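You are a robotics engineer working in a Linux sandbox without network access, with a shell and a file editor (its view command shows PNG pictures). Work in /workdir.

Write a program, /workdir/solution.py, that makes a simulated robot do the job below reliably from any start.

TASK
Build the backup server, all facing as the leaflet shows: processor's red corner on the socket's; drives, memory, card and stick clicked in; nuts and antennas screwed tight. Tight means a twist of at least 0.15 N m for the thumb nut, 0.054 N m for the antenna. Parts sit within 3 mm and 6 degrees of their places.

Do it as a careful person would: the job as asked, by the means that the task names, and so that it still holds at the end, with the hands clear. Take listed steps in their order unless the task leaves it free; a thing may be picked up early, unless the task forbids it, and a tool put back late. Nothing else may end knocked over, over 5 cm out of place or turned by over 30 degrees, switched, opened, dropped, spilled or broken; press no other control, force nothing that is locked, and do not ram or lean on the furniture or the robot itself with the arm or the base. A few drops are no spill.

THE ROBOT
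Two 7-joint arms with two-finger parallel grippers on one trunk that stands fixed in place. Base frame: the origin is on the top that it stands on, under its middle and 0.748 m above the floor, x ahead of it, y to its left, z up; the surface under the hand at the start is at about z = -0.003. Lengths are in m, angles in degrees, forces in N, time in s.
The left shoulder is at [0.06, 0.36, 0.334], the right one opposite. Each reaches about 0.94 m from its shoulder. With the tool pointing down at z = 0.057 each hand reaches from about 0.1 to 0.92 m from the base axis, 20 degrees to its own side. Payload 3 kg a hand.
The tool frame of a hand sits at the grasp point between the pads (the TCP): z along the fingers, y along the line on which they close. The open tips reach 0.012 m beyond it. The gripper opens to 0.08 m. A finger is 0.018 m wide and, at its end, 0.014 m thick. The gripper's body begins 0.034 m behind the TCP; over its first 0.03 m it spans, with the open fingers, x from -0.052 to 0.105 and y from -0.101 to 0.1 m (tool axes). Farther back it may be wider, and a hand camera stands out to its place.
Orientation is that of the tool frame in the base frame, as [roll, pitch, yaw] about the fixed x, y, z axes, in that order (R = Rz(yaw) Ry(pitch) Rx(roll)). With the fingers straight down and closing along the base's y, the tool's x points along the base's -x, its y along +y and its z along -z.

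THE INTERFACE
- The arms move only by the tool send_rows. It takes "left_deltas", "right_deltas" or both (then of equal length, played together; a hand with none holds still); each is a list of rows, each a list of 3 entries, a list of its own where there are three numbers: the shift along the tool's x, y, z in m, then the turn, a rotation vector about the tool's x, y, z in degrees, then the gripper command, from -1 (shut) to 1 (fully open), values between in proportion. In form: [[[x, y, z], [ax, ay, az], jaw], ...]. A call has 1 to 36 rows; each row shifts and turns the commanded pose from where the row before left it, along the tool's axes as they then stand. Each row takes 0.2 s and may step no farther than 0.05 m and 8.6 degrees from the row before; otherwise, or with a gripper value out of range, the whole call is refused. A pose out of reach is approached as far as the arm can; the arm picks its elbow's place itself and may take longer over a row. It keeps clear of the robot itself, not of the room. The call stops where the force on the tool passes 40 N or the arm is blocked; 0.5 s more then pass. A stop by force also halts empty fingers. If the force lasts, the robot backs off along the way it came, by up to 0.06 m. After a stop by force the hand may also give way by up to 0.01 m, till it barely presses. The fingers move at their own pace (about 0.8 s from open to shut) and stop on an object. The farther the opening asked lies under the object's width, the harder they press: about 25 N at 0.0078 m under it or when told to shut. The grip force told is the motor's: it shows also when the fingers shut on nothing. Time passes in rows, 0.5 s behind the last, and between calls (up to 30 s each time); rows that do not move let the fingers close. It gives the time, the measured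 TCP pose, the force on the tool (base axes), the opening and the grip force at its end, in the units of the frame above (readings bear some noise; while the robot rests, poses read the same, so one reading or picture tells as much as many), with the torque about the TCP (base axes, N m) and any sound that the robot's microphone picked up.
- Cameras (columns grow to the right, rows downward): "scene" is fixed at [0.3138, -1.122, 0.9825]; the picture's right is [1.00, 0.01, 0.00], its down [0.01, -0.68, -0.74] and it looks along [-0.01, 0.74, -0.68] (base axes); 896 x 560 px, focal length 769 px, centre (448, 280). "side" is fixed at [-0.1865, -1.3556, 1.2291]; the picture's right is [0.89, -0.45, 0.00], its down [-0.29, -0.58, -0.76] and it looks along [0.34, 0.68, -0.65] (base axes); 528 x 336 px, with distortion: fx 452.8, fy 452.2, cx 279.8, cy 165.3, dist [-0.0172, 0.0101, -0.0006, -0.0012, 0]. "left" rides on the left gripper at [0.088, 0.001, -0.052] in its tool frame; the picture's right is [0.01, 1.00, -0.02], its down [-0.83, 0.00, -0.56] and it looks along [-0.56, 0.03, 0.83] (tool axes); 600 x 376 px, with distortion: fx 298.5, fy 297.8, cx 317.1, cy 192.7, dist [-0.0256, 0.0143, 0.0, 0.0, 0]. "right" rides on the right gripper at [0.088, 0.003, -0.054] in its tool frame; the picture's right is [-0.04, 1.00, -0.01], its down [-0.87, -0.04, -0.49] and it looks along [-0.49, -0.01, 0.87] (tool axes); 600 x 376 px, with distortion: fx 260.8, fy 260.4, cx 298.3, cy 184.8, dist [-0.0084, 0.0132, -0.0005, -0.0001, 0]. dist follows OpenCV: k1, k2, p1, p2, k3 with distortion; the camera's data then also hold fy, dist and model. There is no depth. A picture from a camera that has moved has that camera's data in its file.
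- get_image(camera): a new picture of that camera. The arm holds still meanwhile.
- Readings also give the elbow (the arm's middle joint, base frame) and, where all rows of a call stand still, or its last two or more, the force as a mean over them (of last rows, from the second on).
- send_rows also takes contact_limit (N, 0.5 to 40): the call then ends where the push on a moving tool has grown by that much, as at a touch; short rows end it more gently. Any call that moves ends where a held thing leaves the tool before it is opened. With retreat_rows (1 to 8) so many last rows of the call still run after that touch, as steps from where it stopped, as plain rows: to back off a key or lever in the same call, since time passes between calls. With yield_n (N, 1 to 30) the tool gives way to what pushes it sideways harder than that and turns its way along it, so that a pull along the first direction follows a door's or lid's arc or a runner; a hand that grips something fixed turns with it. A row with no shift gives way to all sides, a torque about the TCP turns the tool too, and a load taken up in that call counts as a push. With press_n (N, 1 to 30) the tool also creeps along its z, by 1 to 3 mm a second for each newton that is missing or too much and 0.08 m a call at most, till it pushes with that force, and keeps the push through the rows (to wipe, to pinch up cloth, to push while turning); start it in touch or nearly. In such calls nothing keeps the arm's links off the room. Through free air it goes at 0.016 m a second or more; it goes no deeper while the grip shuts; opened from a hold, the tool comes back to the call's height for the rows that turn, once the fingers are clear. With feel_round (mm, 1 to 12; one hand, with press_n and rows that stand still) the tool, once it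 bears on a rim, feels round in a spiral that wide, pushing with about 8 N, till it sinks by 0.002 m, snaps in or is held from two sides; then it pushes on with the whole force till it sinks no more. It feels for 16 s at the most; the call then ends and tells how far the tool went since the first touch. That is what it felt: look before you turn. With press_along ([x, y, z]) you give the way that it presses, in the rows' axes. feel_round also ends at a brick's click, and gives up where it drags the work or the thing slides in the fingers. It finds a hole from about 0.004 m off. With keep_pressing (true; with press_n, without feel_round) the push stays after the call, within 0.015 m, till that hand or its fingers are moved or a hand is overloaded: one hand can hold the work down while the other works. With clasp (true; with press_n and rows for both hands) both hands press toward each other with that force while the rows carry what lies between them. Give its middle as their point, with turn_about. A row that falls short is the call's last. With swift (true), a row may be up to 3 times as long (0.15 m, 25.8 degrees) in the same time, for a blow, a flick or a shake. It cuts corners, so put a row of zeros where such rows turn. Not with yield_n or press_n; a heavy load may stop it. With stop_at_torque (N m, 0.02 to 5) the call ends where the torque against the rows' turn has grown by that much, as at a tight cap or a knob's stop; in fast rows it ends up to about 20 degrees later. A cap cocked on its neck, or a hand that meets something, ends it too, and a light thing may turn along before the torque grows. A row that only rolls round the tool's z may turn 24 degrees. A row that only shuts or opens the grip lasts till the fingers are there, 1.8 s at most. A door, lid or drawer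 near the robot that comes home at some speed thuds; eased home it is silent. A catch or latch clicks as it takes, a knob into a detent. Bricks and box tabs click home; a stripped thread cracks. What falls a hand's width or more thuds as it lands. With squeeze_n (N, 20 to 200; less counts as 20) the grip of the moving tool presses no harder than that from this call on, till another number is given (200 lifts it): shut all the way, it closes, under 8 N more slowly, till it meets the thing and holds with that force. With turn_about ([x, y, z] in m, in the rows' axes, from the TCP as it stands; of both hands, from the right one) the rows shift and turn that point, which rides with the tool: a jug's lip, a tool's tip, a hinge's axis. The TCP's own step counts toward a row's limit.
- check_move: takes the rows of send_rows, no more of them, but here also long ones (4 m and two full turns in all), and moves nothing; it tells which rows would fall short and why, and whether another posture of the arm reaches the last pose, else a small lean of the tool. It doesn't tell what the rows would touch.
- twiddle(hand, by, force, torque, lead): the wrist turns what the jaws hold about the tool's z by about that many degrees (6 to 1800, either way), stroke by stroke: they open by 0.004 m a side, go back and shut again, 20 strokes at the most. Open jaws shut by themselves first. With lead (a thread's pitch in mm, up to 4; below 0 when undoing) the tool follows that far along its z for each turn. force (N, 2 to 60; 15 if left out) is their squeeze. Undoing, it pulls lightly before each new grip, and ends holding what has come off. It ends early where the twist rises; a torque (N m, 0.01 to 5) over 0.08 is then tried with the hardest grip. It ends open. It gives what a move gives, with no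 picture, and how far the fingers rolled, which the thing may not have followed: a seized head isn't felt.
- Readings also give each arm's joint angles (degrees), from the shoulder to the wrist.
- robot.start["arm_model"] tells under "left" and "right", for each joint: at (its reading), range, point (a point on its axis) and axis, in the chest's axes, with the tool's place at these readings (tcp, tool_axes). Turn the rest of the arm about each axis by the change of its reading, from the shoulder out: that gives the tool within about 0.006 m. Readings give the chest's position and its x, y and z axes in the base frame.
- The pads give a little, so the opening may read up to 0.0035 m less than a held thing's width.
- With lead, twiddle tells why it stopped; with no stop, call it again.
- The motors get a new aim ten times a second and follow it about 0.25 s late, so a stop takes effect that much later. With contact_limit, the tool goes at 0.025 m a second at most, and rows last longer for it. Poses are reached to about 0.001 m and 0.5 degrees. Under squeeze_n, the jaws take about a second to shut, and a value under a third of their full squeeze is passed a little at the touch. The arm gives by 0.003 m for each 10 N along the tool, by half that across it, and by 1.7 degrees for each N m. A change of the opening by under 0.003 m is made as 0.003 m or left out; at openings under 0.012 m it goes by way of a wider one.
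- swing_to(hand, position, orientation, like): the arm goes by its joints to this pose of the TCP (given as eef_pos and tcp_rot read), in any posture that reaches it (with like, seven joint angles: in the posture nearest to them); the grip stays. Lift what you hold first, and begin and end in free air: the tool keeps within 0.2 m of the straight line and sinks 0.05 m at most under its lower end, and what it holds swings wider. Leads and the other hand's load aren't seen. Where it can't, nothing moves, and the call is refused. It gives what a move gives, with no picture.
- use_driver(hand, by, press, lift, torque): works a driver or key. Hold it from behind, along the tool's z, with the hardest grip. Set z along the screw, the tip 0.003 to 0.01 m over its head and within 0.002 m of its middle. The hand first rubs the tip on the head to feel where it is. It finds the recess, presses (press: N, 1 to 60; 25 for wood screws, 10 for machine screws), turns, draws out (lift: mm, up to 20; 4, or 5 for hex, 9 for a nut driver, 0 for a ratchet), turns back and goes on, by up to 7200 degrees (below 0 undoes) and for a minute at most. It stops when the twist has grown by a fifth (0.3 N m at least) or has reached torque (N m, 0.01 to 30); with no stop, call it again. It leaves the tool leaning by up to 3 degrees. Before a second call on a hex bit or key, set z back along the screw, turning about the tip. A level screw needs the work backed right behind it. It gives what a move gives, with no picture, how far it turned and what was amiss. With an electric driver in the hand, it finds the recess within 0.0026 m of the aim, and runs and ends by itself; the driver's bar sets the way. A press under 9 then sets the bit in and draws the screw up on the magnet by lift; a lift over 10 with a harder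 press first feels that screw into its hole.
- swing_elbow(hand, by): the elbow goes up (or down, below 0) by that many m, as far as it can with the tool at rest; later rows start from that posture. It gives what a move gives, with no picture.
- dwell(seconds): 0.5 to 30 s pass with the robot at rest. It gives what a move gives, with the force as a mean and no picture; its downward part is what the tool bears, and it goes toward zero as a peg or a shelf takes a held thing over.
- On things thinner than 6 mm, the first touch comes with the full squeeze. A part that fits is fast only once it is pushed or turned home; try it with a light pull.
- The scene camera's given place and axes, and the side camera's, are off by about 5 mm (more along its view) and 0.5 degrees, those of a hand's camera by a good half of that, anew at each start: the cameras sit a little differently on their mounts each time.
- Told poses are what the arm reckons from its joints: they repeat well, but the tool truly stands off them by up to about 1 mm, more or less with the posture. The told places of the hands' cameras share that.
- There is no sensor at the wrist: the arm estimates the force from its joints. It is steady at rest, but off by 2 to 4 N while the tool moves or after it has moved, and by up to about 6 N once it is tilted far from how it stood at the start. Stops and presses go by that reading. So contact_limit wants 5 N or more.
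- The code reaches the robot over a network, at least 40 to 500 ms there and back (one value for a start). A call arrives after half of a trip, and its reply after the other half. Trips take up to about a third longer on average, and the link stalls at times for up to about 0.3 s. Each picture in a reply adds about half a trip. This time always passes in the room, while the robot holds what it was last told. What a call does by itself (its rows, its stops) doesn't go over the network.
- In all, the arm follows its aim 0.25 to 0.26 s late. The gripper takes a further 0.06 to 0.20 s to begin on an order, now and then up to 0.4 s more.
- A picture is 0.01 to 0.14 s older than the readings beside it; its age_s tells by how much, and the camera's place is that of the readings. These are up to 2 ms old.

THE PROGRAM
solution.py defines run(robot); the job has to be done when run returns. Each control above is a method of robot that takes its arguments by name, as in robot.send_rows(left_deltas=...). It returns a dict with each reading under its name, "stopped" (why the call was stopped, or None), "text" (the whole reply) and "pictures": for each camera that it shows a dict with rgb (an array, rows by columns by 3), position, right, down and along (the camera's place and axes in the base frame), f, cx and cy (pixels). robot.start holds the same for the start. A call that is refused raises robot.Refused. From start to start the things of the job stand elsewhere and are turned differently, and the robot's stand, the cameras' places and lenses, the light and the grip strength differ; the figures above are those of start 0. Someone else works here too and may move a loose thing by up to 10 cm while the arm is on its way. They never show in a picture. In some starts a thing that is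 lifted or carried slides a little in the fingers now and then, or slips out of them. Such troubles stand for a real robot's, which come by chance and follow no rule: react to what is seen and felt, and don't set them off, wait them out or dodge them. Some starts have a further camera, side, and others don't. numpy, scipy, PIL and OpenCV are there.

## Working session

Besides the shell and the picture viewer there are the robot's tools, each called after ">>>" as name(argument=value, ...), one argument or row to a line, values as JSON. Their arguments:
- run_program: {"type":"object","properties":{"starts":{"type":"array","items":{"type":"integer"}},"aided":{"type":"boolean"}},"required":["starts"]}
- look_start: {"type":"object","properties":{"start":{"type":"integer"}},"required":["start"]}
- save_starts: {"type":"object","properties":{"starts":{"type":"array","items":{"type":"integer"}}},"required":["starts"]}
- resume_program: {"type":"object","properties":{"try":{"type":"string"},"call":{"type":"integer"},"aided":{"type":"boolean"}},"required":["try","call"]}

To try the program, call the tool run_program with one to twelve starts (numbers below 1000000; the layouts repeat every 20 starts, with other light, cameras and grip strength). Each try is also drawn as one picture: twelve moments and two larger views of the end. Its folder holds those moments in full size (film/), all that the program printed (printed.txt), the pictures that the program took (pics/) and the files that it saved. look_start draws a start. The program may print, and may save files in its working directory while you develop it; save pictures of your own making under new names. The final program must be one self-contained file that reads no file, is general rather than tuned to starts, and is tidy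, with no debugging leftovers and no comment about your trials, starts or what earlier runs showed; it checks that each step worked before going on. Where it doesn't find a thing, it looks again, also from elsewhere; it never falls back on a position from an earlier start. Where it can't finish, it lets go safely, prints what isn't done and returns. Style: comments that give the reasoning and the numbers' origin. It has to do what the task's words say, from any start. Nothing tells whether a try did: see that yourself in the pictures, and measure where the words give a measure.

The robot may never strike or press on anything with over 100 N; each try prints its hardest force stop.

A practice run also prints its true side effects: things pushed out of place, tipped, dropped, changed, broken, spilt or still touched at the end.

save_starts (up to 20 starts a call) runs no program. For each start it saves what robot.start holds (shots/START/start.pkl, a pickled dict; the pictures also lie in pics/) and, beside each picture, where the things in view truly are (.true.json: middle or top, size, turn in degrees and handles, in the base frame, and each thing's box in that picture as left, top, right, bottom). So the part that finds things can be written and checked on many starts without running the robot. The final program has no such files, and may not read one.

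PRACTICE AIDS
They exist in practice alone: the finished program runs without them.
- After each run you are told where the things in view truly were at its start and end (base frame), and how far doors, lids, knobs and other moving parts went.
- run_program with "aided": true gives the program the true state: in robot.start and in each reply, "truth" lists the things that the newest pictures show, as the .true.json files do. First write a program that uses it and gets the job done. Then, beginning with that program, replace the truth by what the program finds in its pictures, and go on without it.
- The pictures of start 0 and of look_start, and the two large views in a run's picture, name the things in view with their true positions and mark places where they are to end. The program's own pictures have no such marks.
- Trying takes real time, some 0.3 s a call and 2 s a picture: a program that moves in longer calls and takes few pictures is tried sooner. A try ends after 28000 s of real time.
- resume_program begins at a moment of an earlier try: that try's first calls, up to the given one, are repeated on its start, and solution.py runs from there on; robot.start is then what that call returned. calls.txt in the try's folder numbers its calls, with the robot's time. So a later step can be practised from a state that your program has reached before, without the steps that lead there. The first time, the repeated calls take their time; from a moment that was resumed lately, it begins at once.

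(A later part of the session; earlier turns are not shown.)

```bash
cd /workdir && cat src/60_job.py
```

```text
# ---------------------------------------------------------------------------------------------
# The job
# ---------------------------------------------------------------------------------------------

CLEAR_HEIGHT = 155          # over the tallest thing (an antenna on the server), wherever it may stand
ATTEMPTS = 5


@dataclass
class Grip:
    """A way to take a part and to put it in."""

    arm: Arm
    part: Part
    hold: np.ndarray        # the tool's pose in the part's frame
    seat: np.ndarray        # the part's pose in the server's frame
    width: float
    opening: float


class Job:
    def __init__(self, robot):
        self.arms = [Arm(robot, 'left'), Arm(robot, 'right')]
        self.scene = Scene()
        self.working = None         # the one arm that is over the table
        self.grip = None            # while a part is in the hand
        self.table = 0.0

    # Getting about -----------------------------------------------------------------------------

    def park(self, arm):
        aside = tool_pose((260, arm.side * 690, 340), arm.side * 60)
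        arm.follow(arm.route(arm.aim, aside, max(arm.aim[2, 3], aside[2, 3])))
        arm.swing(aside)

    def use(self, arm):
        """The hands do not keep clear of each other by themselves, so one works at a time."""
        if self.working not in (None, arm):
            self.park(self.working)
        self.working = arm

    def moving(self, arm, pose, grip):
        """The hand at that pose, with what it carries."""
        if grip is None:
            return arm.hand(pose, arm.opening)
        return arm.hand(pose, grip.width) + [grip.part.body.at(pose @ inverse(grip.hold))]

    def way(self, arm, start, end, grip=None):
        """The lowest way that keeps 12 mm from everything, or else the one that keeps farthest."""
        def room(pose):
            return self.scene.room(self.moving(arm, pose, grip), grip and grip.part)

        lowest = max(start[2, 3], end[2, 3])
        if length((end - start)[:2, 3]) > 120:
            hanging = start[2, 3] - min(body.corners[:, 2].min() for body in self.moving(arm, start, grip))
            lowest = max(lowest, CLEAR_HEIGHT + hanging)
        tried = []
        for height, straight in itertools.product(lowest + np.array([0, 40, 90, 150]), (0, 50)):
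            a, b = (shift(z=min(straight, height - pose[2, 3])) @ pose for pose in (start, end))
            route = arm.route(a, b, height)
            tried.append((min(map(room, route)), [a] * bool(straight) + route + [end] * bool(straight)))
            if tried[-1][0] > min(12, room(start) - 0.5, room(end) - 0.5):
                break
        return max(tried, key=lambda pair: pair[0])[1]

    def go(self, arm, pose):
        self.use(arm)
        arm.move(self.way(arm, arm.aim, pose, self.grip))

    def look_from(self, arm, poses):
        """A list with the picture from the first of the poses that is free and in reach, if any is."""
        self.use(arm)
        free = (pose for pose in poses if abs(arm.twist(pose)) < 155
                and self.scene.room(self.moving(arm, pose, self.grip), self.grip and self.grip.part) > 18)
        for pose in itertools.islice(free, 8):
            way = self.way(arm, arm.aim, pose, self.grip)
            if arm.reaches(way):
                arm.follow(way)
                return [arm.look()]
        log('  no viewpoint') #dev
        return []

    # Looking -----------------------------------------------------------------------------------

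    def sweep(self, arm, xs, ys):
        """Pictures from over a grid of places; higher ahead, where the leaflet stands 260 mm tall."""
        places = [(x, y) for row, y in enumerate(ys) for x in xs[::-1 if row % 2 else 1]]
        return [view for x, y in places for view in self.look_from(
            arm, (arm.viewpoint(np.array([x, y, max(340, 200 + 0.45 * x)]), 0, 0, (380 - x) / 20 - more)
                  for more in (0, 15, 30)))]

    def sweep_table(self):
        return [view for arm in sorted(self.arms, key=lambda arm: arm is not self.working)
                for view in self.sweep(arm, (230, 370, 490), arm.side * np.array([440, 270, 100]))]

    def survey(self):
        """Find the server, measure the cameras' mounts on it, and find the parts."""
        scene = self.scene
        views = self.sweep_table()
        scene.server = find_server(views)
        scene.leaflet = find_leaflet(views, scene.server.pose[2, 3])
        scene.leaflet.pose[0, 3] -= 5                   # it is known no better than that
        middle, around = scene.server.middle, []
        for arm in sorted(self.arms, key=lambda arm: arm is not self.working):
            bearing = np.degrees(np.arctan2(*(middle - arm.shoulder)[1::-1]))
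            for twist, slant, distance in ((0, 0, 280), (75, 20, 260), (-10, 38, 240), (-90, 20, 260), (-175, 40, 240)):
                around += self.look_from(arm, (arm.viewpoint(middle, distance + more, bearing + arm.side * twist,
                                                             slant + (30 - slant) * more / 100) for more in (0, 40, 80)))
        around += [view for view in views if view.sees(scene.server.corners).mean() > 0.9]
        for ways in (leeway(4, 8, 0.3, 1.5), leeway(0.7, 1, 0.1, 0.2)):
            scene.server = calibrate(scene.server, around, ways)
        self.table = scene.server.pose[2, 3]
        balance(scene.server, around)
        log('server', six(scene.server.pose), scene.server.scale, len(around), 'leaflet', six(scene.leaflet.pose)); dump_cal(self) #dev
        scene.ground = find_ground(views, scene.server)
        scene.find_missing(views, WORK_AREA)

    def look_again(self, part):
        """Look for a part round the place where it was last, and then over the whole table."""
        if part.last_seen is not None:
            x, y = np.clip(part.last_seen[0], 260, 440), part.last_seen[1]
            views = self.sweep(self.arms[int(y < 0)], (x - 70, x + 70), (y - 90, y, y + 90))
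            self.scene.find_missing(views, area_round(part.last_seen, 170))
        if part.body is None:
            self.scene.find_missing(self.sweep_table(), WORK_AREA)
        if part.body is None:
            raise Trouble('it is nowhere to be seen')

    def close_views(self, arm, body, heading, leaving=False):
        """Two near pictures of a body: one at about that heading, one at a wide angle to it."""
        top = np.r_[body.middle[:2], body.corners[:, 2].max()]
        inwards = -1 if arm.twist(tool_pose(top, heading)) > 0 else 1
        turns = [(80, -80, 50, -50, 120), (0, 20, -20, 180)][::-1 if leaving else 1]
        return [view for angles in turns for view in self.look_from(
            arm, (arm.eased(tool_pose(top, heading + inwards * angle), 0.85) @ shift(z=-back)
                  for back in (60, 95, 130, 170) for angle in angles))]

    def track_server(self, views):
        """Follow the server's small shifts. False if it is not where it was."""
        scene = self.scene
        level_server = scene.server.at(shift(z=self.table - scene.server.pose[2, 3]) @ scene.server.pose)
        server, score = fit(level_server, views, leeway(1.5, 0.1, 0, 0.6), scene.bodies(scene.server), 150)
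        log('  server', len(views), six(inverse(scene.server.pose) @ server.pose), round(score, 2)) #dev
        if score > 0.4:
            scene.put_server(server)
        return score > 0.4

    def find_server_again(self, arm):
        scene = self.scene
        x, y = np.clip(scene.server.middle[0], 280, 400), scene.server.middle[1]
        views = self.sweep(arm, (x - 70, x + 70), (y - 70, y + 70))
        if not self.track_server(views):
            server = scene.server.at(find_server(views).pose)
            server.pose[2, 3] = self.table
            scene.put_server(server)
            scene.put_server(fit(server, views, leeway(4, 0.1, 0, 2), scene.bodies(server), 200)[0])
            if not self.track_server(views):
                raise Trouble('the server is not where it was')

    def locate(self, grip):
        """Measure a part from nearby. False if it or a neighbour is not where it was."""
        arm, part, scene, before = grip.arm, grip.part, self.scene, grip.part.body
        arm.opening = WIDEST
        views = self.close_views(arm, before, heading_of(before.pose @ grip.hold))
        others, lying = scene.bodies(part), lean_of(before.pose) > 45
        nearby = search(part.kind, views, area_round(before.middle, before.shape.radius + 20), scene.server,
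                        scene.ground, others, lying)
        starts = [before] + [body for _, body in nearby if length(body.middle - before.middle) < 15][:2]
        ways = leeway(1.2, 0.4, 1 if part.kind.clicks or part.kind is ANTENNA else 0.3, 80 / before.shape.radius)
        body, score = max((fit(start, views, ways, others) for start in starts), key=lambda pair: pair[1])
        moved = [part] if score < 0.4 else []
        if not moved:
            angle = yaw_of(inverse(body.pose) @ before.pose)
            alike = 90 if part.kind is PROCESSOR else min(part.kind.period, 180)
            part.body = faced(part.kind, body.at(body.pose @ turn(z=angle - wrap(angle, alike))), views, others)
        log('  located', len(views), six(inverse(before.pose) @ body.pose), round(score, 2), true_error(part), faced.note if part.kind.front else '') #dev
        for other in scene.parts:
            if other is not part and other.body and other.seat is None and other.body.gap(before) < 120:
                hiding = scene.bodies(other)
                if sum(edges.share.sum() for edges in edges_of(other.body, views, hiding, 1)) > 40:
                    if fit(other.body, views, leeway(1.5, 3, 0.5, 2), hiding, 30)[1] < 0.25:
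                        moved.append(other)
        for other in moved:
            log('  MOVED', other.kind.name, true_error(other)) #dev
            other.lose()
        for other in moved:
            if other.body is None:
                self.look_again(other)
        return not moved and (apart(before.pose, part.body.pose) < (12, 15)).all()

    # Taking a part -----------------------------------------------------------------------------

    def holds(self, part):
        """Each way to hold the part as (awkwardness, the tool's pose in its frame, width)."""
        kind, body = part.kind, part.body
        for (heading, (low, high)), flip, pitch in itertools.product(kind.spans.items(), (0, 180), range(-60, 61, 10)):
            over_tips = TIP * np.cos(np.radians(pitch)) + 9 * abs(np.sin(np.radians(pitch)))
            place = (0, body.scale * (low + high) / 2, body.scale * kind.tips + over_tips)
            tool = body.pose @ turn(z=heading) @ tool_pose(place, flip, pitch)
            if tool[2, 2] < -0.45 and abs(tool[2, 1]) < 0.25:
                under = body.corners[:, 2].min() + 0.4 - fingers(tool, 0)[0].corners[:, 2].min()
                edge_on = high - low < 10 and len(kind.spans) == 2      # the camera cannot watch that hold
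                yield (1.2 * abs(pitch) + 25 * edge_on, inverse(body.pose) @ shift(z=max(under, 0)) @ tool,
                       body.scale * (high - low))

    def grips(self, part, place):
        """The grips for which the hand has room at both ends, the easiest first."""
        scene, rough = self.scene, []
        seats = [scene.seat(part.kind, place, angle) for angle in range(0, 360, part.kind.period)]
        for arm, (cost, hold, width) in itertools.product(self.arms, self.holds(part)):
            take = part.body.pose @ hold
            cost += arm.effort(take) + 5 * (arm is not self.working)
            rough += [(cost + arm.effort(scene.server.pose @ seat @ hold, bool(part.kind.tight)),
                       Grip(arm, part, hold, seat, width, min(width + 12, WIDEST))) for seat in seats if cost < 400]
        cramped = []
        for cost, grip in sorted((pair for pair in rough if pair[0] < 400), key=lambda pair: pair[0]):
            room = scene.room(grip.arm.hand(part.body.pose @ grip.hold, grip.opening), part)
            if room < 3:
                grip.opening = grip.width + 6
                room = scene.room(grip.arm.hand(part.body.pose @ grip.hold, grip.opening), part)
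            if room > 1 and scene.room(grip.arm.hand(scene.server.pose @ grip.seat @ grip.hold, grip.width + 5), part) > 0:
                grip.note = round(cost), round(room, 1) #dev
                if room < 3:
                    cramped.append(grip)
                else:
                    yield grip
        yield from cramped

    def choose(self, part, place):
        """The easiest grip that the arm reaches."""
        out_of_reach = set()
        untried = (grip for grip in self.grips(part, place) if (grip.arm, grip.hold.tobytes()) not in out_of_reach)
        for grip in itertools.islice(untried, 40):
            arm, take, put = grip.arm, part.body.pose @ grip.hold, self.scene.server.pose @ grip.seat @ grip.hold
            self.use(arm)
            there = arm.route(arm.aim, take, max(arm.aim[2, 3], 200))
            log('  option', grip.note, arm.name, 'w', round(grip.width), 'lean', round(180 - lean_of(take)), round(180 - lean_of(put)), 'strain', round(arm.strain(take)), round(arm.strain(put)), 'twist', round(arm.twist(take)), round(arm.twist(put))) #dev
            if not arm.reaches(there):
                out_of_reach.add((arm, grip.hold.tobytes()))
            elif arm.reaches(there + arm.route(take, put, put[2, 3] + CLEAR_HEIGHT)):
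                return grip
        raise Trouble('no hand gets at it')

    def take(self, part, place):
        for _ in range(4):
            if part.body is None:
                self.look_again(part)
            grip = self.choose(part, place)
            if self.locate(grip):
                break
        else:
            raise Trouble('its place stays in doubt')
        arm, kind, take = grip.arm, part.kind, part.body.pose @ grip.hold
        arm.set_jaws(grip.opening)
        self.go(arm, shift(z=part.body.corners[:, 2].max() + 22 - take[2, 3]) @ take)
        arm.look(); log('  pre', true_error(part)) #dev
        arm.move([take], 5, contact_limit=15)
        held = inverse(arm.pose) @ part.body.pose
        arm.set_jaws(0)
        log('  width', arm.width, round(grip.width, 1), arm.reply[arm.name + '_grasp_force'], arm.force) #dev
        if not max(grip.width - 4, 0.9) < arm.width < grip.width + 2.5:       # the pads give by up to 3.5 mm
            raise Trouble('the fingers did not close on it')
        # Closing has centred the part between the pads and laid it flat against them.
        across = (held @ grip.hold)[:3, 1]
        held = nudged(held, np.r_[0, -(held @ grip.hold)[1, 3], 0, np.degrees(np.cross(across, [0, 1, 0]))], np.zeros(3))
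        grip.hold, grip.width, self.grip, part.seat = inverse(held), arm.width, grip, None
        arm.move([shift(z=min(kind.rim - kind.floor, 12) + 8) @ arm.aim], 5)

    # Putting it in -----------------------------------------------------------------------------

    def measure_hold(self, views):
        """See how the part sits in the fingers: it can slide along the pads and turn between them."""
        grip = self.grip
        tool = grip.arm.pose
        body = grip.part.body.at(tool @ inverse(grip.hold))
        lever = body.pose[:3, 3] - tool[:3, 3]
        ways = np.array([np.r_[tool[:3, i] * mm, 0, 0, 0, 0] for i, mm in enumerate((0.5, 0.2, 1))] +
                        [np.r_[np.cross(np.radians(tool[:3, i] * angle), lever), tool[:3, i] * angle, 0]
                         for i, angle in enumerate((0.2, 1, 0.4))])
        grip.part.body, score = fit(body, views, ways)
        log('  held', six(inverse(body.pose) @ grip.part.body.pose), round(score, 2), 'true', true_error(grip.part, body), grip.arm.width) #dev
        grip.part.body = body #dev
        grip.hold = inverse(grip.part.body.pose) @ tool

    def over_seat(self, height):
        """The tool's pose with the part that far over its home."""
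        return self.scene.server.pose @ self.grip.seat @ shift(z=height) @ self.grip.hold

    def off_seat(self):
        """Where the held part is, seen from its home."""
        return inverse(self.scene.server.pose @ self.grip.seat) @ self.grip.arm.pose @ inverse(self.grip.hold)

    def insert(self):
        grip, scene = self.grip, self.scene
        arm, kind = grip.arm, grip.part.kind
        depth = (kind.rim - kind.floor) * scene.server.scale
        self.go(arm, self.over_seat(depth + 14))
        views = [arm.look()]
        self.measure_hold(views)
        if not self.track_server(views):
            self.find_server_again(arm)
            self.go(arm, self.over_seat(depth + 14))
        arm.move([self.over_seat(depth + 2.5)])
        arm.heard = ''
        arm.follow([self.over_seat(max(depth - 5, 0))], 1.5, contact_limit=10)
        show(self, 'enter') #dev
        if self.off_seat()[2, 3] > depth - 1.8:
            arm.press(10, ROW_TIME, feel_round=2.5)
            show(self, 'FEEL') #dev
            if self.off_seat()[2, 3] > depth - 1.5:
                raise Trouble('it does not enter its seat')
            grip.hold = shift(*self.off_seat()[:2, 3]) @ grip.hold
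        if self.off_seat()[2, 3] > 0.3:
            arm.follow([self.over_seat(-0.5)], 4 if depth > 20 else 1.5, contact_limit=10)
            show(self, 'down') #dev

    def click(self):
        """Press no harder than it takes: catches want 5 to 25 N."""
        arm = self.grip.arm
        for force in (14, 22, 30):
            if 'snap' not in arm.heard:
                arm.press(force, 1.6)
                show(self, 'press %d' % force) #dev
        if 'snap' not in arm.heard:
            raise Trouble('it did not click')

    def screw(self):
        """Screw it home, with two thirds more than the twist asked for: the arm only estimates it."""
        arm, kind = self.grip.arm, self.grip.part.kind
        for _ in range(4):
            stopped = arm.call('twiddle', hand=arm.name, by=1800, torque=kind.tight * 5 / 3, lead=1)
            show(self, 'twiddle') #dev
            if stopped:
                break
        if 'twist' not in str(stopped):
            raise Trouble('it did not come tight')

    def let_go(self):
        grip, arm = self.grip, self.grip.arm
        grip.part.body = grip.part.body.at(arm.pose @ inverse(grip.hold))
        self.grip = None
        arm.set_jaws(grip.width + 6)
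        arm.move([shift(z=grip.part.body.corners[:, 2].max() + 22 - arm.aim[2, 3]) @ arm.aim], 8)

    def inspect(self, grip):
        """See from two sides that the part sits in its place, with half the task's 3 mm and 6 degrees."""
        arm, part, scene = grip.arm, grip.part, self.scene
        part.seat = grip.seat
        scene.put_server(scene.server)
        arm.move([arm.eased(shift(z=30) @ arm.aim, 0.5)])
        arm.opening = WIDEST
        views = self.close_views(arm, part.body, heading_of(arm.aim), leaving=True)
        self.track_server(views)
        seen, score = fit(part.body, views, leeway(0.5, 2, 1, 0.5), scene.bodies(part))
        off = inverse(part.body.pose) @ seen.pose
        log('  seated', six(off), round(score, 2), 'true', true_error(part)) #dev

    def install(self, part, place):
        if self.grip is None:
            self.take(part, place)
        grip = self.grip
        self.insert()
        if part.kind.clicks:
            self.click()
        elif part.kind.tight:
            self.screw()
        elif self.off_seat()[2, 3] > 1.2:
            grip.arm.press(12, 2)
            show(self, 'press') #dev
        self.let_go()
        self.inspect(grip)

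    def recover(self):
        arm = self.working
        if self.grip is not None:
            self.let_go()
        elif arm.aim[2, 3] < 200:
            arm.set_jaws(arm.width + 6)
            arm.follow([shift(z=50) @ arm.aim], 10)

    def build(self):
        """Do the leaflet's steps in their order. Gives what is not done."""
        for arm in self.arms:
            arm.follow([shift(z=max(340 - arm.aim[2, 3], 0)) @ arm.aim])
        for arm in sorted(self.arms, key=lambda arm: -arm.side * arm.aim[1, 3]):
            self.park(arm)
        self.survey()
        for kind in LEAFLET_ORDER:
            for part, place in zip([p for p in self.scene.parts if p.kind is kind], kind.places):
                log('==', kind.name) #dev
                try:
                    self.install(part, place)
                except Trouble as trouble:
                    log('  TROUBLE', trouble) #dev
                    self.recover()
                except Exception: log(__import__('traceback').format_exc()[-500:]); self.recover() #dev
        self.use(None)


def run(robot):
    robot = start_log(robot) #dev
    Job(robot).build()
```

```bash
cd /workdir && cat src/40_vision.py src/45_find.py
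```

```text
# ---------------------------------------------------------------------------------------------
# Pictures, and fitting shapes to the edges in them
# ---------------------------------------------------------------------------------------------

# Hues drift by some 20 degrees, so a colour is only a direction among the logarithms of R, G and B.
COLOURS = {'red': (1, -0.8, -0.2), 'teal': (-1, 0.7, 0.3), 'green': (-0.7, 1, -0.3), 'yellow': (0.3, 0.7, -1),
           'steel': (-1.1, -0.7, 2), 'warm': (1.2, 0.8, -2), 'black': (-0.3, -0.3, 0)}


def ramp(value, zero, one):
    return np.clip((value - zero) / (one - zero), 0, 1)


class Mount:
    """Where a camera sits on its hand: as told, and the error of that once it is measured."""

    def __init__(self):
        self.readings, self.told, self.error = [], np.eye(4), np.eye(4)
        self.white = np.full(3, 130.0)

    def note(self, reading):
        """The tool's angles are told to 0.1 degrees only, so the mean of many readings is kept."""
        if len(self.readings) < 12:
            self.readings.append(reading)
            self.told = shift(*np.median(self.readings, axis=0)[:3, 3])
            self.told[:3, :3] = Rotation.from_matrix(np.array(self.readings)[:, :3, :3]).mean().as_matrix()

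    @property
    def pose(self):
        return self.told @ self.error


def fingers(tool, width):
    return [Body(FINGER, tool @ turn(z=angle) @ shift(y=width / 2)) for angle in (0, 180)]


def sample(image, pixels, how=cv2.INTER_CUBIC):
    pixels = np.float32(pixels)
    return cv2.remap(image, pixels[..., 0], pixels[..., 1], how, borderMode=cv2.BORDER_REPLICATE)


class View:
    """A hand camera's picture, freed of distortion; what the fingers cover is not valid."""

    def __init__(self, picture, mount, tool, width):
        self.mount = mount
        self.focal = np.array([picture['f'], picture.get('fy', picture['f'])])
        self.centre = np.array([picture['cx'], picture['cy']]) - 0.5    # told from the pixel's corner
        lens = np.array([[self.focal[0], 0, self.centre[0]], [0, self.focal[1], self.centre[1]], [0, 0, 1]])
        size = picture['rgb'].shape[1::-1]
        u, v = cv2.initUndistortRectifyMap(lens, np.float64(picture.get('dist', np.zeros(5))), None, lens, size,
                                           cv2.CV_32FC1)
        plain = sample(np.float32(picture['rgb']), np.dstack([u, v]), cv2.INTER_LANCZOS4)
        self.rgb = cv2.GaussianBlur(plain.clip(0, 255), (0, 0), 0.6)
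        self.valid = np.pad(((u > 3) & (v > 3) & (u < size[0] - 4) & (v < size[1] - 4))[3:-3, 3:-3], 3)
        self.told = shift(*1000 * np.asarray(picture['position']))
        self.told[:3, :3] = Rotation.from_matrix(np.c_[picture['right'], picture['down'], picture['along']]).as_matrix()
        self.slack = np.eye(4)          # what the arm's reckoning is off by in this one posture
        mount.note(inverse(tool) @ self.told)
        covered = np.zeros(self.valid.shape, np.uint8)
        for finger in fingers(self.tool, width):
            for corners in finger.world(FINGER.corners).reshape(-1, 8, 3):
                cv2.fillConvexPoly(covered, cv2.convexHull(np.int32(self.pixels(corners).clip(-5e3, 5e3))), 1)
        self.valid &= cv2.dilate(covered, np.ones((11, 11), np.uint8)) == 0

    @property
    def camera(self):
        return self.told @ self.mount.error @ self.slack

    @property
    def eye(self):
        return self.camera[:3, 3]

    @property
    def tool(self):
        return self.told @ inverse(self.mount.told)

    def pixels(self, points):
        seen = apply(inverse(self.camera), points)
        return seen[..., :2] / np.maximum(seen[..., 2:], 1e-3) * self.focal + self.centre

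    def index(self, pixels):
        whole = np.clip(np.round(pixels), 0, np.array(self.valid.shape[::-1]) - 1).astype(int)
        return whole[..., 1], whole[..., 0]

    def tint(self, pixels, colour):
        """How much of that colour the picture has at the pixels: 0 for white."""
        rgb = sample(self.rgb, pixels, cv2.INTER_LINEAR) + 8        # keeps the grain out of the dark
        return np.maximum(np.log(rgb / np.float32(self.mount.white + 8)) @ np.float32(COLOURS[colour]), -1)

    def sees(self, points, others=()):
        """Which points lie in the picture and behind none of the others."""
        seen = self.valid[self.index(self.pixels(points))]
        for body in others:
            if seen.any():
                seen[seen] = ~body.hides(points[seen], self.eye)
        return seen

    def outline(self, body, others=()):
        """The numbers of the body's edge points that show here."""
        shape = body.shape
        towards = unit(body.local(self.eye) - shape.points)
        one, other = (towards * shape.one).sum(1), (towards * shape.other).sum(1)
        shown = np.flatnonzero(np.where(shape.crease, np.maximum(one, other) > 0.1, (one > 0) != (other > 0)))
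        lifted = body.world(shape.points[shown] + 0.5 * (shape.one[shown] + shape.other[shown]))
        return shown[self.sees(lifted, [body, *others])]


class Edges:
    """What one picture shows across a body's outline, up to `reach` pixels to either side.

    For each point and each offset, `place` is the offset of the picture's edge next to it and
    `trust` (0 to 1) says how distinct that edge is.
    """

    def __init__(self, view, body, shown, reach):
        shape = body.shape
        points = body.world(shape.points[shown])
        pixels = view.pixels(points)
        along = view.pixels(body.world(shape.points[shown] + shape.along[shown])) - pixels
        self.share = np.minimum(length(along) * shape.share[shown] / 3, 1)      # 3 pixels make one measure
        along = unit(along)
        across = along[:, ::-1] * [-1, 1]
        offsets = np.arange(-2 * reach - 2, 2 * reach + 3) / 2
        strip = pixels[:, None] + offsets[:, None] * across[:, None]
        colour = sum(sample(view.rgb, strip + step * along[:, None]) for step in (-1.2, 0, 1.2)) / 3
        slope = length(colour[:, 2:] - colour[:, :-2])
        before, here, after = slope[:, :-2], slope[:, 1:-1], slope[:, 2:]
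        offsets = offsets[2:-2]
        place = offsets + 0.25 * np.clip((before - after) / (before - 2 * here + after - 1e-6), -1, 1)
        strength = here / (3 + 0.06 * colour[:, 2:-2].mean(2))                  # against grain and shading
        trust = (here >= before) * (here > after) * strength ** 2 / (strength ** 2 + 1)
        trust *= view.valid[view.index(strip[:, 2:-2])]
        nearness = np.float32(1 / (1 + (offsets[:, None] - offsets) ** 2))
        best = (trust[:, None, :] * nearness).argmax(2)
        self.place, self.trust = np.take_along_axis(place, best, 1), np.take_along_axis(trust, best, 1)
        # Pixels across the edge for each mm, degree or unit of scale of the body or the camera.
        seen = apply(inverse(view.camera), points)
        pull = np.c_[across * view.focal, -(across * view.focal * seen[:, :2]).sum(1) / seen[:, 2]] / seen[:, 2:]
        self.by_camera = -np.c_[pull, np.radians(np.cross(seen, pull))]
        pull, lever = pull @ view.camera[:3, :3].T, points - body.pose[:3, 3]
        self.by_body = np.c_[pull, np.radians(np.cross(lever, pull)), (pull * lever).sum(1)]


def edges_of(body, views, others, reach):
    shown = [view.outline(body, others) for view in views]
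    return [Edges(view, body, numbers, reach) for view, numbers in zip(views, shown) if len(numbers)]


def best_step(edges, ways, reach, tries):
    """The sum of the `ways` (rows of 7, one standard deviation each) that lays the outline on edges.

    Like edges lie side by side (fins, slots), so the robust fit starts from many random sums.
    """
    place, trust, share, moves = (np.concatenate([getattr(e, name) for e in edges])
                                  for name in ('place', 'trust', 'share', 'by_body'))
    moves = moves @ ways.T
    count, free = moves.shape
    squares = (moves[:, :, None] * moves[:, None, :]).reshape(count, -1)
    steps = np.random.default_rng(0).normal(size=(tries, free)) * np.linspace(0, 1.2, tries)[:, None] ** 0.3
    for width in (3, 2, 2, 1.5, 1.5, 1, 1, 1):
        offsets = steps @ moves.T
        at = np.arange(count), np.clip(np.round(2 * (offsets + reach)), 0, 4 * reach).astype(int)
        weight = share * trust[at] / (1 + ((place[at] - offsets) / width) ** 2) ** 2
        stiffness = (weight @ squares).reshape(-1, free, free) + np.eye(free)
        steps = np.linalg.solve(stiffness, ((weight * place[at]) @ moves)[..., None])[..., 0]
    best = (weight.sum(1) - 0.5 * (steps ** 2).sum(1)).argmax()
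    return steps[best] @ ways, weight[best].sum() / (share.sum() + 5)      # a few points prove little


def leeway(place=0.0, height=0.0, lean=0.0, yaw=0.0, scale=0.0):
    return np.diag([place, place, height, lean, lean, yaw, scale])


def fit(body, views, ways, others=(), tries=60):
    """The body moved onto the pictures' edges, and the share of its outline that they bear out."""
    rough = edges_of(body, views, others, 1)
    if not rough:
        return body, 0.0
    doubt = np.percentile(length(np.vstack([e.by_body for e in rough]) @ ways.T), 90)
    score = 0.0
    for reach, count in ((int(min(3 + 2.5 * doubt, 20)), tries), (3, 1), (3, 1)):
        edges = edges_of(body, views, others, reach)
        if not edges:
            return body, 0.0
        step, score = best_step(edges, ways, reach, count)
        body = Body(body.shape, nudged(body.pose, step, body.pose[:3, 3]), body.scale * (1 + step[6]))
    return body, score


def calibrate(server, views, ways):
    """Fit the server's pose and scale together with the errors of the cameras' mounts.

    The mounts are told some 3 mm and 0.3 degrees off, far more than a slot's play. Each picture is
    first laid on the server by itself; the joint fit then hands that slack over to the mounts.
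    """
    mounts = list(dict.fromkeys(view.mount for view in views))
    scores = []
    for view in views:
        alone, score = fit(server, [view], ways, tries=200)
        view.slack = view.slack @ inverse(view.camera) @ server.pose @ inverse(alone.pose) @ view.camera
        scores.append(score)
    used = [view for view, score in zip(views, scores) if score > 0.65 * np.median(scores)]
    first = 7 + 6 * len(mounts)
    for loose in (8, 4, 2, 1, 1, 1, 1, 1):
        errors = [mount.error for mount in mounts] + [view.slack for view in used]
        state = np.concatenate([np.zeros(7)] + [np.r_[error[:3, 3], rotvec(error)] for error in errors])
        spread = np.r_[10, 10, 10, 1e-3, 1e-3, 5, 0.05, np.tile(np.repeat([3, 0.5], 3), len(mounts)),
                       np.tile(np.repeat([0.25, 0.05], 3), len(used)) * loose]
        stiffness, load = np.diag(spread ** -2), -state / spread ** 2
        for number, view in enumerate(used):
            for edges in edges_of(server, [view], (), 2):
                off = edges.place[:, 4]
                weight = edges.share * edges.trust[:, 4] / (1 + off ** 2) ** 2
                moves = np.c_[edges.by_body, edges.by_camera, edges.by_camera]
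                at = np.r_[:7, 7 + 6 * mounts.index(view.mount) + np.r_[:6], first + 6 * number + np.r_[:6]]
                stiffness[np.ix_(at, at)] += moves.T @ (moves * weight[:, None])
                load[at] += moves.T @ (weight * off)
        step = np.linalg.solve(stiffness, load)
        server = Body(SERVER, nudged(server.pose, step, server.pose[:3, 3]), server.scale * (1 + step[6]))
        changes = [shift(*change[:3]) @ turn(*change[3:]) for change in step[7:].reshape(-1, 6)]
        for mount, change in zip(mounts, changes):
            mount.error = mount.error @ change
        for view, change in zip(used, changes[len(mounts):]):
            view.slack = view.slack @ change
    for view in views:
        view.slack = np.eye(4)
    return server


# ---------------------------------------------------------------------------------------------
# Finding things
# ---------------------------------------------------------------------------------------------

WORK_AREA = (40, 680, -640, 640)        # x and y of the table in front of the robot
LIKELY, SURE = 0.32, 0.55               # shares of an outline: clutter bears out a quarter of any
MAP_STEP = 2                            # about a pixel and a half in the survey


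def level(area, z, step=MAP_STEP):
    x, y = np.meshgrid(np.arange(area[0], area[1] + 1, step), np.arange(area[2], area[3] + 1, step))
    return np.dstack([x, y, np.full(x.shape, float(z))])


def area_round(point, reach):
    return point[0] - reach, point[0] + reach, point[1] - reach, point[1] + reach


def read_map(values, area, points):
    return sample(values, (points[..., :2] - area[::2]) / MAP_STEP, cv2.INTER_LINEAR)


def turned_pattern(pattern, yaw):
    middle = (len(pattern) - 1) / 2
    return cv2.warpAffine(np.float32(pattern), cv2.getRotationMatrix2D((middle, middle), -yaw, 1), pattern.shape)


def overlay(views, grid, colour):
    """How much of the colour the pictures agree on at the grid's points, and where two or more see."""
    pixels = [view.pixels(grid) for view in views]
    valid = np.array([view.valid[view.index(at)] for view, at in zip(views, pixels)])
    tints = np.array([view.tint(at, colour) for view, at in zip(views, pixels)])
    count = np.float32(np.maximum(valid.sum(0), 1))
    mean = (valid * tints).sum(0) / count
    return mean - 0.7 * np.sqrt((valid * (tints - mean) ** 2).sum(0) / count), count > 1


def find_server(views):
    """The server, to some 4 mm: the bare green of its board is looked for in a map from above."""
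    grid = level((0, 640, -440, 440), PRINT_TOP - 4, 4)
    green = np.float32(ramp(overlay(views, grid, 'green')[0], -0.1, 0.4))
    points, sky, tried = level((-180, 180) * 2, 0, 4).reshape(-1, 3), 1e4 * UP, []
    for scale in (0.93, 0.97, 1.01, 1.05):
        under, over = (SERVER.hides(points / scale + (PRINT_TOP + up) * UP, sky).reshape(91, 91) for up in (-1, 1))
        for yaw in range(0, 360, 2):
            match = cv2.matchTemplate(green, turned_pattern(under & ~over, yaw), cv2.TM_CCOEFF_NORMED)
            _, score, _, (column, row) = cv2.minMaxLoc(match)
            tried.append((score, *grid[row + 45, column + 45, :2], yaw, scale))
    _, x, y, yaw, scale = max(tried)
    return Body(SERVER, shift(x, y, -4) @ turn(z=yaw), scale)


def find_leaflet(views, table):
    """The leaflet, which the hands must keep clear of, by the two dark pictures in its lowest row."""
    strip = level((-400, 400, 4, 96), 0, 4)
    x, y, _ = np.moveaxis(level((-200, 200, 4, 96), 0, 4), 2, 0)
    dark = np.float32((abs(x - 119) < 56) & (abs(y - 46) < 35) | (abs(x + 42) / 60 + abs(y - 50) / 36 < 1))
    tried = []
    for ahead, yaw in itertools.product(range(400, 680, 10), range(-20, 21, 5)):
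        pose = shift(ahead, 0, table) @ turn(z=yaw)
        match = cv2.matchTemplate(overlay(views, apply(pose @ LEAN_BACK, strip), 'black')[0], dark, cv2.TM_CCOEFF_NORMED)
        tried.append((match.max(), pose @ shift(y=200 - 4 * match.argmax())))
    return fit(Body(LEAFLET, max(tried, key=lambda pair: pair[0])[1]), views, leeway(6, 2, 0, 3))[0]


def balance(server, views):
    """Take the tops of the memory slots as each camera's white."""
    spots = server.world([(x + dx, y + dy, MEMORY.rim + 0.2)
                          for x, y in MEMORY_SLOTS for dx in range(-30, 31, 10) for dy in (-4, 4)])
    for mount in {view.mount for view in views}:
        colours = [view.rgb[view.index(view.pixels(spots[view.sees(spots, [server])]))]
                   for view in views if view.mount is mount]
        mount.white = np.median(np.vstack(colours + [mount.white]), axis=0)


def find_ground(views, server):
    """A map of the work area: 1 on table and mats, 0 on the trays, the leaflet and the robot.

    Table and mats are pale and warm. Patches of that under 20 mm do not count, and holes in it under
    140 mm are what stands there.
    """
    grid = level(WORK_AREA, server.pose[2, 3] + MAT / 2)
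    warm, seen = overlay(views, grid, 'warm')
    usual = np.median(warm[seen])
    bare = seen & (warm > min(0.35 * usual, 0.25)) & (warm < usual + 1.3) | (Body(TRAY, server.pose, 1.1).distance(grid) < 10)
    small, large = (cv2.getStructuringElement(cv2.MORPH_ELLIPSE, (size // MAP_STEP + 1,) * 2) for size in (20, 140))
    _, patches = cv2.connectedComponents(cv2.morphologyEx(np.uint8(bare), cv2.MORPH_OPEN, small))
    wide = (patches > 0) & (np.bincount(patches.flat)[patches] * MAP_STEP ** 2 > 120 ** 2)
    return cv2.morphologyEx(np.pad(np.uint8(wide), 40), cv2.MORPH_CLOSE, large)[40:-40, 40:-40]


def guesses(body, colour, depths, views, area, weight):
    """Likely places of the body (shifted level and turned about the vertical), with their contrast.

    A point on the body has its colour from all sides; a point in the air beside it only from some.
    So the pictures are laid over each other in planes some `depths` under its top, and these maps
    are searched for its cross-sections. They have to stand out to both sides, as no mere edge does.
    """
    top, reach = body.corners[:, 2].max(), length(body.corners[:, :2]).max()
    places, half = level(area, 0), MAP_STEP * int(reach / MAP_STEP + 6)
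    yaws = np.arange(0, 180, np.degrees(1.5 * MAP_STEP / reach))
    match = np.zeros((len(yaws), 2, *places.shape[:2]), np.float32)
    for depth in depths:
        agreed, seen = overlay(views, level(area, top - depth), colour)
        weight = weight * cv2.erode(np.uint8(seen), np.ones((7, 7)))
        around = level((-half, half) * 2, top - depth)
        outside = body.distance(around) / MAP_STEP
        inner, rim = ramp(outside, 0.5, -0.5), (outside > 1) & (outside < 4)
        for j, side in enumerate((rim & (around[..., 1] >= 0), rim & (around[..., 1] <= 0))):
            for i, yaw in enumerate(yaws):
                match[i, j] += cv2.filter2D(agreed, -1, turned_pattern(inner / inner.sum() - side / side.sum(), yaw))
    match = match.min(1) * np.float32(weight / len(depths))
    best, found = match.max(0), []
    for i, j in np.argwhere((best == cv2.dilate(best, np.ones((9, 9)))) & (best > 0.15)):
        pose = shift(*places[i, j]) @ turn(z=yaws[match[:, i, j].argmax()])
        on, off = (read_map(agreed, area, apply(pose, around[None, zone]))
                   for zone in (inner > 0.9 * inner.max(), (outside > 2.5) & (outside < 5.5)))
        contrast = min(best[i, j], on.mean() - np.percentile(off, 88))
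        if contrast > 0.08:
            found.append((body.at(pose @ body.pose), contrast))
    return found


def resting(kind, scale, attitude, z):
    """A part in that attitude, with its middle over the origin and its lowest point at z."""
    body = Body(kind.shape, attitude, scale)
    return body.at(shift(*-body.middle[:2], z - body.corners[:, 2].min()) @ attitude)


def stands_free(body, others):
    """Whether the body is neither in nor under another. Any bluish edge could pass for the cell."""
    margin = 6 if body.shape is CELL.shape else -1
    return not any(body.gap(other) < margin or other.hides(body.middle[None], 1e4 * UP)[0] for other in others)


def search(kind, views, area, server, ground, known, lying=False):
    """Parts of that kind in the area, apart from the known bodies, as (merit, body), the best first.

    Colour proposes them, and their edges have to bear them out.
    """
    table = server.pose[2, 3]
    weight = read_map(ground, WORK_AREA, level(area, 0))
    floors = (0, MAT, PEDESTAL) if kind is PROCESSOR else (0, MAT)
    attitudes, depths = ((FRONT, BACK), (3 if kind.tight else 1,)) if lying else ((np.eye(4),), kind.depths)
    proposed = [guess for floor in floors for attitude in attitudes for guess in guesses(
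        resting(kind, server.scale, attitude, table + floor * server.scale), kind.colour, depths, views, area, weight)]
    free = (guess for guess in sorted(proposed, key=lambda guess: -guess[1]) if stands_free(guess[0], known))
    found = []
    for body, contrast in itertools.islice(free, (4 + 2 * len(kind.places)) * len(floors)):
        body, score = fit(body, views, leeway(1.5, 0.4, 0.2, 120 / kind.shape.radius), known, 20)
        found.append((score * np.sqrt(min(contrast / 0.3, 1)), body))
        body.note = contrast, score #dev
    return sorted(found, key=lambda pair: -pair[0])


def faced(kind, body, views, others):
    """The body turned so that its red corner, chip or label lies where the pictures show it."""
    def evidence(turned):
        points = turned.world(kind.front)
        seen = [view.tint(view.pixels(points[None]), 'red')[0] @ [1, -1]
                for view in views if view.sees(points, [turned, *others]).all()
                and (kind is PROCESSOR or unit(view.eye - points[0]) @ turned.pose[:3, 1] < -0.2)]
        return np.median(seen) if seen else 0.22        # a mark shows 0.5 or more, a plain face nothing

    if not kind.front:
        return body
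    turns = range(0, 360, 90 if kind is PROCESSOR else 180)
    faced.note = [round(float(evidence(body.at(body.pose @ turn(z=angle)))), 2) for angle in turns] #dev
    return max((body.at(body.pose @ turn(z=angle)) for angle in turns), key=evidence)


class Part:
    def __init__(self, kind):
        self.kind = kind
        self.body = None            # None while it is not found
        self.last_seen = None
        self.seat = None            # its pose on the server, once it is there

    def lose(self):
        self.last_seen, self.body, self.seat = self.body.middle, None, None


class Scene:
    """What is known of the things on the table."""

    def __init__(self):
        self.server = self.leaflet = self.ground = None
        self.parts = [Part(kind) for kind in PLAINEST_FIRST for _ in kind.places]

    def bodies(self, but=None):
        found = [part.body for part in self.parts if part is not but] + [self.server, self.leaflet]
        return [body for body in found if body is not None and body is not but]

    def room(self, bodies, but=None):
        return min((one.gap(other) for one in bodies for other in self.bodies(but)), default=np.inf)

    def seat(self, kind, place, angle):
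        return shift(*np.r_[place, kind.floor] * self.server.scale) @ turn(z=kind.yaw + angle)

    def put_server(self, server):
        self.server = server
        for part in self.parts:
            if part.seat is not None:
                part.body = part.body.at(server.pose @ part.seat)

    def find_missing(self, views, area):
        for kind in PLAINEST_FIRST:
            upright = lying = None
            for part in [part for part in self.parts if part.kind is kind and part.body is None]:
                known = self.bodies()
                upright = upright or search(kind, views, area, self.server, self.ground, known)
                found = [pair for pair in upright if stands_free(pair[1], known)]
                if not found or found[0][0] < SURE:
                    lying = lying or search(kind, views, area, self.server, self.ground, known, lying=True)
                    found += [pair for pair in lying if stands_free(pair[1], known)]
                merit, body = max(found, key=lambda pair: pair[0], default=(0, None))
                if merit > LIKELY:
                    part.body = faced(kind, body, views, known)
                log('  found', kind.name, round(merit, 2), part.body and (np.array(body.note), true_error(part)), quiet=merit > .45) #dev
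```

```bash
cd /workdir && cat dev/log.py dev/rec.py dev/lg.sh dev/replay.py dev/lib.py dev/build.sh dev/mont.py; ls runs runs/015_start21 | head -80
```

```text
np.set_printoptions(precision=2, suppress=True, linewidth=200)
def start_log(robot):
    global REC, LOG
    REC = Recorder(robot); LOG = open('log.txt', 'w'); return REC
def log(*a, quiet=False):
    print('%s%d' % ('~' * bool(quiet), REC.n), *a, file=LOG, flush=True)
def six(T): return np.r_[T[:3, 3], rotvec(T)].round(1)
def dump_cal(job): _pk.dump((job.scene.server.pose, job.scene.server.scale, {a.name: a.mount.error for a in job.arms}, {a.name: a.mount.white for a in job.arms}), open('cal.pk', 'wb'))
def true_error(part, body=None):
    body = body or part.body
    t = min([t for t in REC.truth or [] if t['name'] == part.kind.name], key=lambda t: length(np.array(t['centre']) * 1e3 - body.middle), default=None)
    if t: return '%s y%d t%d' % (((np.array(t['centre']) * 1e3 - body.middle) @ body.pose[:3, :3]).round(1), 0 if part.kind.tight else round(wrap(t['yaw'] + part.kind.yaw - yaw_of(body.pose), part.kind.period)), t['tilt'])
def show(job, name):
    a = job.grip.arm; r = a.reply
    log('  ' + name, six(job.off_seat()), a.force, a.width, (r['stopped'] or '').split('): ')[-1][:40], r.get('heard') or '', r.get('fingers rolled') or '')

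import pickle as _pk, time as _time
class Recorder:
    def __init__(self, robot):
        self._r = robot; self.Refused = robot.Refused; self.start = robot.start; self._f = open('rec.pk', 'wb'); self.n = 0; self.t = 0; self.truth = robot.start.get('truth')
        self._save('start', {}, robot.start)
    def _save(self, name, kw, rep):
        if isinstance(rep, dict): rep = {**rep, 'pictures': {c: {k: v for k, v in p.items() if k != 'rgb'} for c, p in rep.get('pictures', {}).items()}}
        _pk.dump((name, kw, rep), self._f); self._f.flush()
    def __getattr__(self, name):
        def f(**kw):
            try: rep = getattr(self._r, name)(**kw)
            except self._r.Refused as e:
                self._save(name, kw, 'REFUSED ' + str(e)); raise
            self._save(name, kw, rep); self.n += 1; self.t = rep.get('time', self.t)
            if rep.get('truth'): self.truth = rep['truth']
            return rep
        return f
#!/bin/bash
grep -v '^~' /workdir/runs/$1/log.txt | sed -e 's/np.float64//g' -e 's/  */ /g' -e 's/\[ /[/g' -e 's/ \]/]/g' -e 's/-0\. /0 /g' -e 's/\. / /g' -e 's/\.\]/]/g' -e 's/\b0\././g' -e 's/the force on the tool changed by as much/contact/' -e 's/it sank and bears again, or is held from/sank/' -e 's/ y0 t0//' -e 's/ lean 0 0 strain 0 0//' -e 's/the twist at the wrist rose to the torqu/tight/'
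# usage: exec this, then G, job = replay(run, upto, source=None)
exec(open('/workdir/dev/lib.py').read())
class End(BaseException): pass
class Replay:
    class Refused(Exception): pass
    def __init__(self, run, upto):
        self.R = records(run); self.i = 0; self.upto = upto; self.start = self.rep(self.R[0][2])
    def rep(self, r):
        if isinstance(r, str): raise self.Refused(r)
        return {**r, 'pictures': {c: {**p, 'rgb': cv2.imread(p['file'])[:, :, ::-1]} for c, p in r['pictures'].items() if os.path.exists(p.get('file', ''))}}
    def __getattr__(self, name):
        def f(**kw):
            self.i += 1
            if self.i >= len(self.R) or self.i > self.upto or self.R[self.i][0] != name: raise End(self.i, name)
            return self.rep(self.R[self.i][2])
        return f
def replay(run, upto=10**9, source=None):
    os.makedirs('/tmp/rp', exist_ok=True); os.chdir('/tmp/rp'); G = {'__name__': '__main__'}; exec(compile(open(source or run + '/solution.py').read(), source or run + '/solution.py', 'exec'), G)
    try: G['run'](Replay(run, upto))
    except End as e:
        tb = e.__traceback__; frames = {}
        while tb: frames[tb.tb_frame.f_code.co_name] = dict(tb.tb_frame.f_locals); tb = tb.tb_next
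        print('ended at', e.args, list(frames)); return G, frames
import glob, pickle, sys, time, os
os.environ['OPENBLAS_NUM_THREADS']='1'
for f in sorted(glob.glob('/workdir/src/*.py')): exec(compile(open(f).read(), f, 'exec'))
cv2.setNumThreads(1)
np.set_printoptions(precision=2, suppress=True, linewidth=200)
def records(run):
    f = open(run + '/rec.pk', 'rb'); out = []
    while True:
        try: out.append(pickle.load(f))
        except Exception: break
    files = [p for p in sorted(glob.glob(run + '/pics/*.png'), key=lambda p: int(p.split('/')[-1].split('_')[0])) if not p.split('/')[-1].startswith('000')]; k = 0
    for name, kw, rep in out:
        if isinstance(rep, dict):
            for c, p in rep['pictures'].items():
                if name == 'start': p['file'] = run + '/pics/000_%s.png' % c
                elif k < len(files): p['file'] = files[k]; assert c in files[k], (c, files[k]); k += 1
    return out
def load(run, cal=False, only=None):
    mounts = {'left': Mount(), 'right': Mount()}; views = []; truth = {}
    if cal:
        P, S, M = pickle.load(open(run + '/cal.pk', 'rb'))[:3]; load.server = Body(SERVER, P, S)
        for h in M: mounts[h].error = M[h]
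    for n, (name, kw, rep) in enumerate(records(run)):
        if not isinstance(rep, dict): continue
        if 'left_eef_pos' in rep: st = rep
        for t in rep.get('truth') or []:
            if 'centre' in t and not any(k[0] == t['name'] and length(np.subtract(k[1], t['centre'])) < .004 for k in truth): truth[t['name'], tuple(t['centre'])] = t
        for h, p in rep['pictures'].items():
            if h in mounts and 'file' in p and (only is None or n in only or len(mounts[h].readings) < 12):
                T = shift(*np.array(st[h + '_eef_pos']) * 1000); T[:3, :3] = Rotation.from_euler('xyz', st[h + '_tcp_rot'], degrees=True).as_matrix()
                v = View({**p, 'rgb': cv2.imread(p['file'])[:, :, ::-1]}, mounts[h], T, st[h + '_gripper_width'] * 1000); v.hand = h; v.file = p['file']; v.truth = rep.get('truth'); v.state = st; v.n = n; views.append(v)
    return [v for v in views if only is None or v.n in only], mounts, list(truth.values())
def survey_run(s): return [r for r in glob.glob('/workdir/runs/00[789]_start%d' % s)][0]
def draw(view, bodies, sc=2, crop=None, others=(), gamma=0.6):
    im = cv2.resize((255 * (view.rgb[:, :, ::-1] / 255) ** gamma).astype(np.uint8), None, fx=sc, fy=sc, interpolation=cv2.INTER_CUBIC)
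    for b in bodies:
        for u in view.pixels(b.world(b.shape.points[view.outline(b, [o for o in list(bodies) + list(others) if o is not b])])):
            cv2.circle(im, tuple(np.round(((u + 0.5) * sc - 0.5) * 16).astype(int).tolist()), 10, (255, 0, 255), -1, cv2.LINE_AA, 4)
    if crop: im = cv2.getRectSubPix(im, crop, tuple(np.clip(np.round(view.pixels(bodies[0].middle) * sc), 0, np.array(im.shape[1::-1]) - 1)))
    return np.ascontiguousarray(im[::-1, ::-1])
def sheet(name, ims, cols):
    ims = list(ims)
    while len(ims) % cols: ims.append(np.zeros_like(ims[0]))
    cv2.imwrite('/workdir/v/%s.png' % name, np.vstack([np.hstack(ims[i:i + cols]) for i in range(0, len(ims), cols)]))
def pmap(f, xs):
    import multiprocessing as mp
    with mp.Pool(2) as p: return p.map(f, xs, 1)
def true_parts(T, S):
    out = []
    for t in T:
        for k in LEAFLET_ORDER:
            if k.name == t['name'] and t['tilt'] < 20:
                out.append((k, Body(k.shape, shift(t['centre'][0] * 1e3, t['centre'][1] * 1e3, t['foot_top_z'][0] * 1e3) @ turn(z=t['yaw'] + k.yaw), S)))
    return out
def six(T): return np.r_[T[:3, 3], rotvec(T)].round(1)
def log(*a, quiet=False): print(*a)
def true_error(*a): return ''
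#!/bin/bash
cd /workdir/dev; cat ../src/*.py "$@" > ../solution.py; python3 -m py_compile ../solution.py
import sys, pickle, cv2, numpy as np
# usage: mont.py out cols scale rot gamma files...
out, cols, sc, rot, gam = sys.argv[1], int(sys.argv[2]), float(sys.argv[3]), int(sys.argv[4]), float(sys.argv[5])
ims=[]
for f in sys.argv[6:]:
    im = pickle.load(open(f,'rb'))['rgb'][:,:,::-1] if f.endswith('pkl') else cv2.imread(f)
    if rot: im = im[::-1,::-1]
    im = cv2.resize(np.ascontiguousarray(im), None, fx=sc, fy=sc, interpolation=cv2.INTER_CUBIC if sc>1 else cv2.INTER_AREA)
    im = (255*(im/255.)**gam).astype(np.uint8)
    cv2.putText(im, '/'.join(f.split('/')[-3:]).replace('pics/','')[-34:], (3,12), 0, 0.4, (0,255,255), 1)
    ims.append(im)
H=max(i.shape[0] for i in ims); W=max(i.shape[1] for i in ims)
ims=[np.pad(i,((0,H-i.shape[0]),(0,W-i.shape[1]),(0,0))) for i in ims]
while len(ims)%cols: ims.append(np.zeros_like(ims[0]))
cv2.imwrite('/workdir/v/'+out+'.png', np.vstack([np.hstack(ims[i:i+cols]) for i in range(0,len(ims),cols)]))
runs:
002_start19
003_start0
004_start13
004_start19
005_start0
006_start0
007_start1
007_start11
008_start0
008_start10
008_start12
008_start13
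008_start2
008_start3
008_start4
008_start5
008_start6
008_start7
008_start8
008_start9
009_start14
009_start15
009_start16
009_start17
009_start18
009_start19
011_start3
012_start7
013_start6
014_start21
014_start24
014_start33
015_start21
015_start24
015_start33

runs/015_start21:
cal.pk
calls.txt
film
film.png
log.txt
pics
printed.txt
rec.pk
solution.py
```

```bash
cd /workdir && for s in 21 24 33; do echo "--- $s"; dev/lg.sh 015_start$s | awk '/== processor/{f=1} /== memory/{f=0} f' | cut -c1-200; done; cat runs/015_start21/printed.txt | head -30; sed -n 112,125p runs/015_start21/calls.txt | cut -c1-250
```

```text
--- 21
97 == processor
100 option (28, (23.2)) right w 39 twist 63 18
108 located 2 [-.5 .1 -.2 .3 .1 .2] .64 [.7 0 .4] [1.21, .0, .0, -.0]
111 pre [.7 0 .4]
113 width 37.400000000000006 38.6 44.1 [-.5 .7 .6]
116 held [.8 0 .4 -.1 -.2 .2] .64 true [1.2 .1 1] 37.400000000000006
116 server 1 [-1.1 .3 -.1 0 0 -.1] .62
118 enter [.3 -.3 2.9 -.4 -.1 -.1] [.9 1.4 1.5] 37.400000000000006 contact 
119 FEEL [.4 -.8 2.1 -.1 -1.3 .3] [-1.6 1.1 1.7] 37.400000000000006 the force on the tool passed its limit a 
119 TROUBLE it does not enter its seat
--- 24
97 == processor
100 option (32, (23.8)) right w 35 twist 75 -45
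109 located 2 [.1 -.6 .8 -.4 -.5 89.5] .68 [-.2 .4 -.5] [1.2, .0, -.0, .0]
112 pre [-.2 .4 -.5]
114 width 33.6 34.9 44.4 [-.5 -.7 .4]
117 held [0 0 .3 -.1 -.6 -.3] .54 true [.2 -.1 .1] y0 t1 33.6
117 server 1 [.7 .2 .3 0 0 .1] .6
119 enter [-.4 -.5 2.4 .1 .2 0] [.9 -1.9 0] 33.6 contact 
120 FEEL [.2 -.2 -.2 0 -.1 .5] [-.2 -1.3 -.3] 33.6 sank 
129 server 2 [-.2 0 -.4 0 0 -.1] .65
129 seated [0 .5 .3 -2.4 2.8 -.6] .66 true [-.2 .2 .6]
--- 33
97 == processor
97 option (21, (20.7)) left w 38 twist -74 -49
105 located 2 [-.6 -.1 1.5 -.6 .2 -90.9] .65 [-.3 .1 -.5] [1.66, .02, -.01, -.01]
108 pre [-.3 .1 -.5]
110 width 37.199999999999996 38.4 30.6 [.1 -.8 .3]
113 held [.4 0 -.8 -.1 -1 .2] .57 true [-.5 -.4 -1.2] y0 t1 37.199999999999996
113 server 1 [-1 -.8 .3 0 0 0] .71
115 enter [-.1 .5 3.1 .1 .1 .1] [-.6 .1 5.7] 37.199999999999996 
116 FEEL [2 -1.8 .2 1 -2.5 -0] [3.7 -2.6 8.2] 37.199999999999996 
118 TROUBLE the hand fell short
112 170.2 s send_rows
113 171.8 s send_rows
114 173.0 s send_rows
115 177.3 s send_rows
116 177.4 s get_image
117 178.4 s send_rows
118 180.4 s send_rows
119 186.7 s send_rows
120 187.8 s send_rows
121 189.0 s send_rows
122 189.2 s check_move
123 189.3 s check_move
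124 189.5 s check_move
125 189.7 s check_move
```

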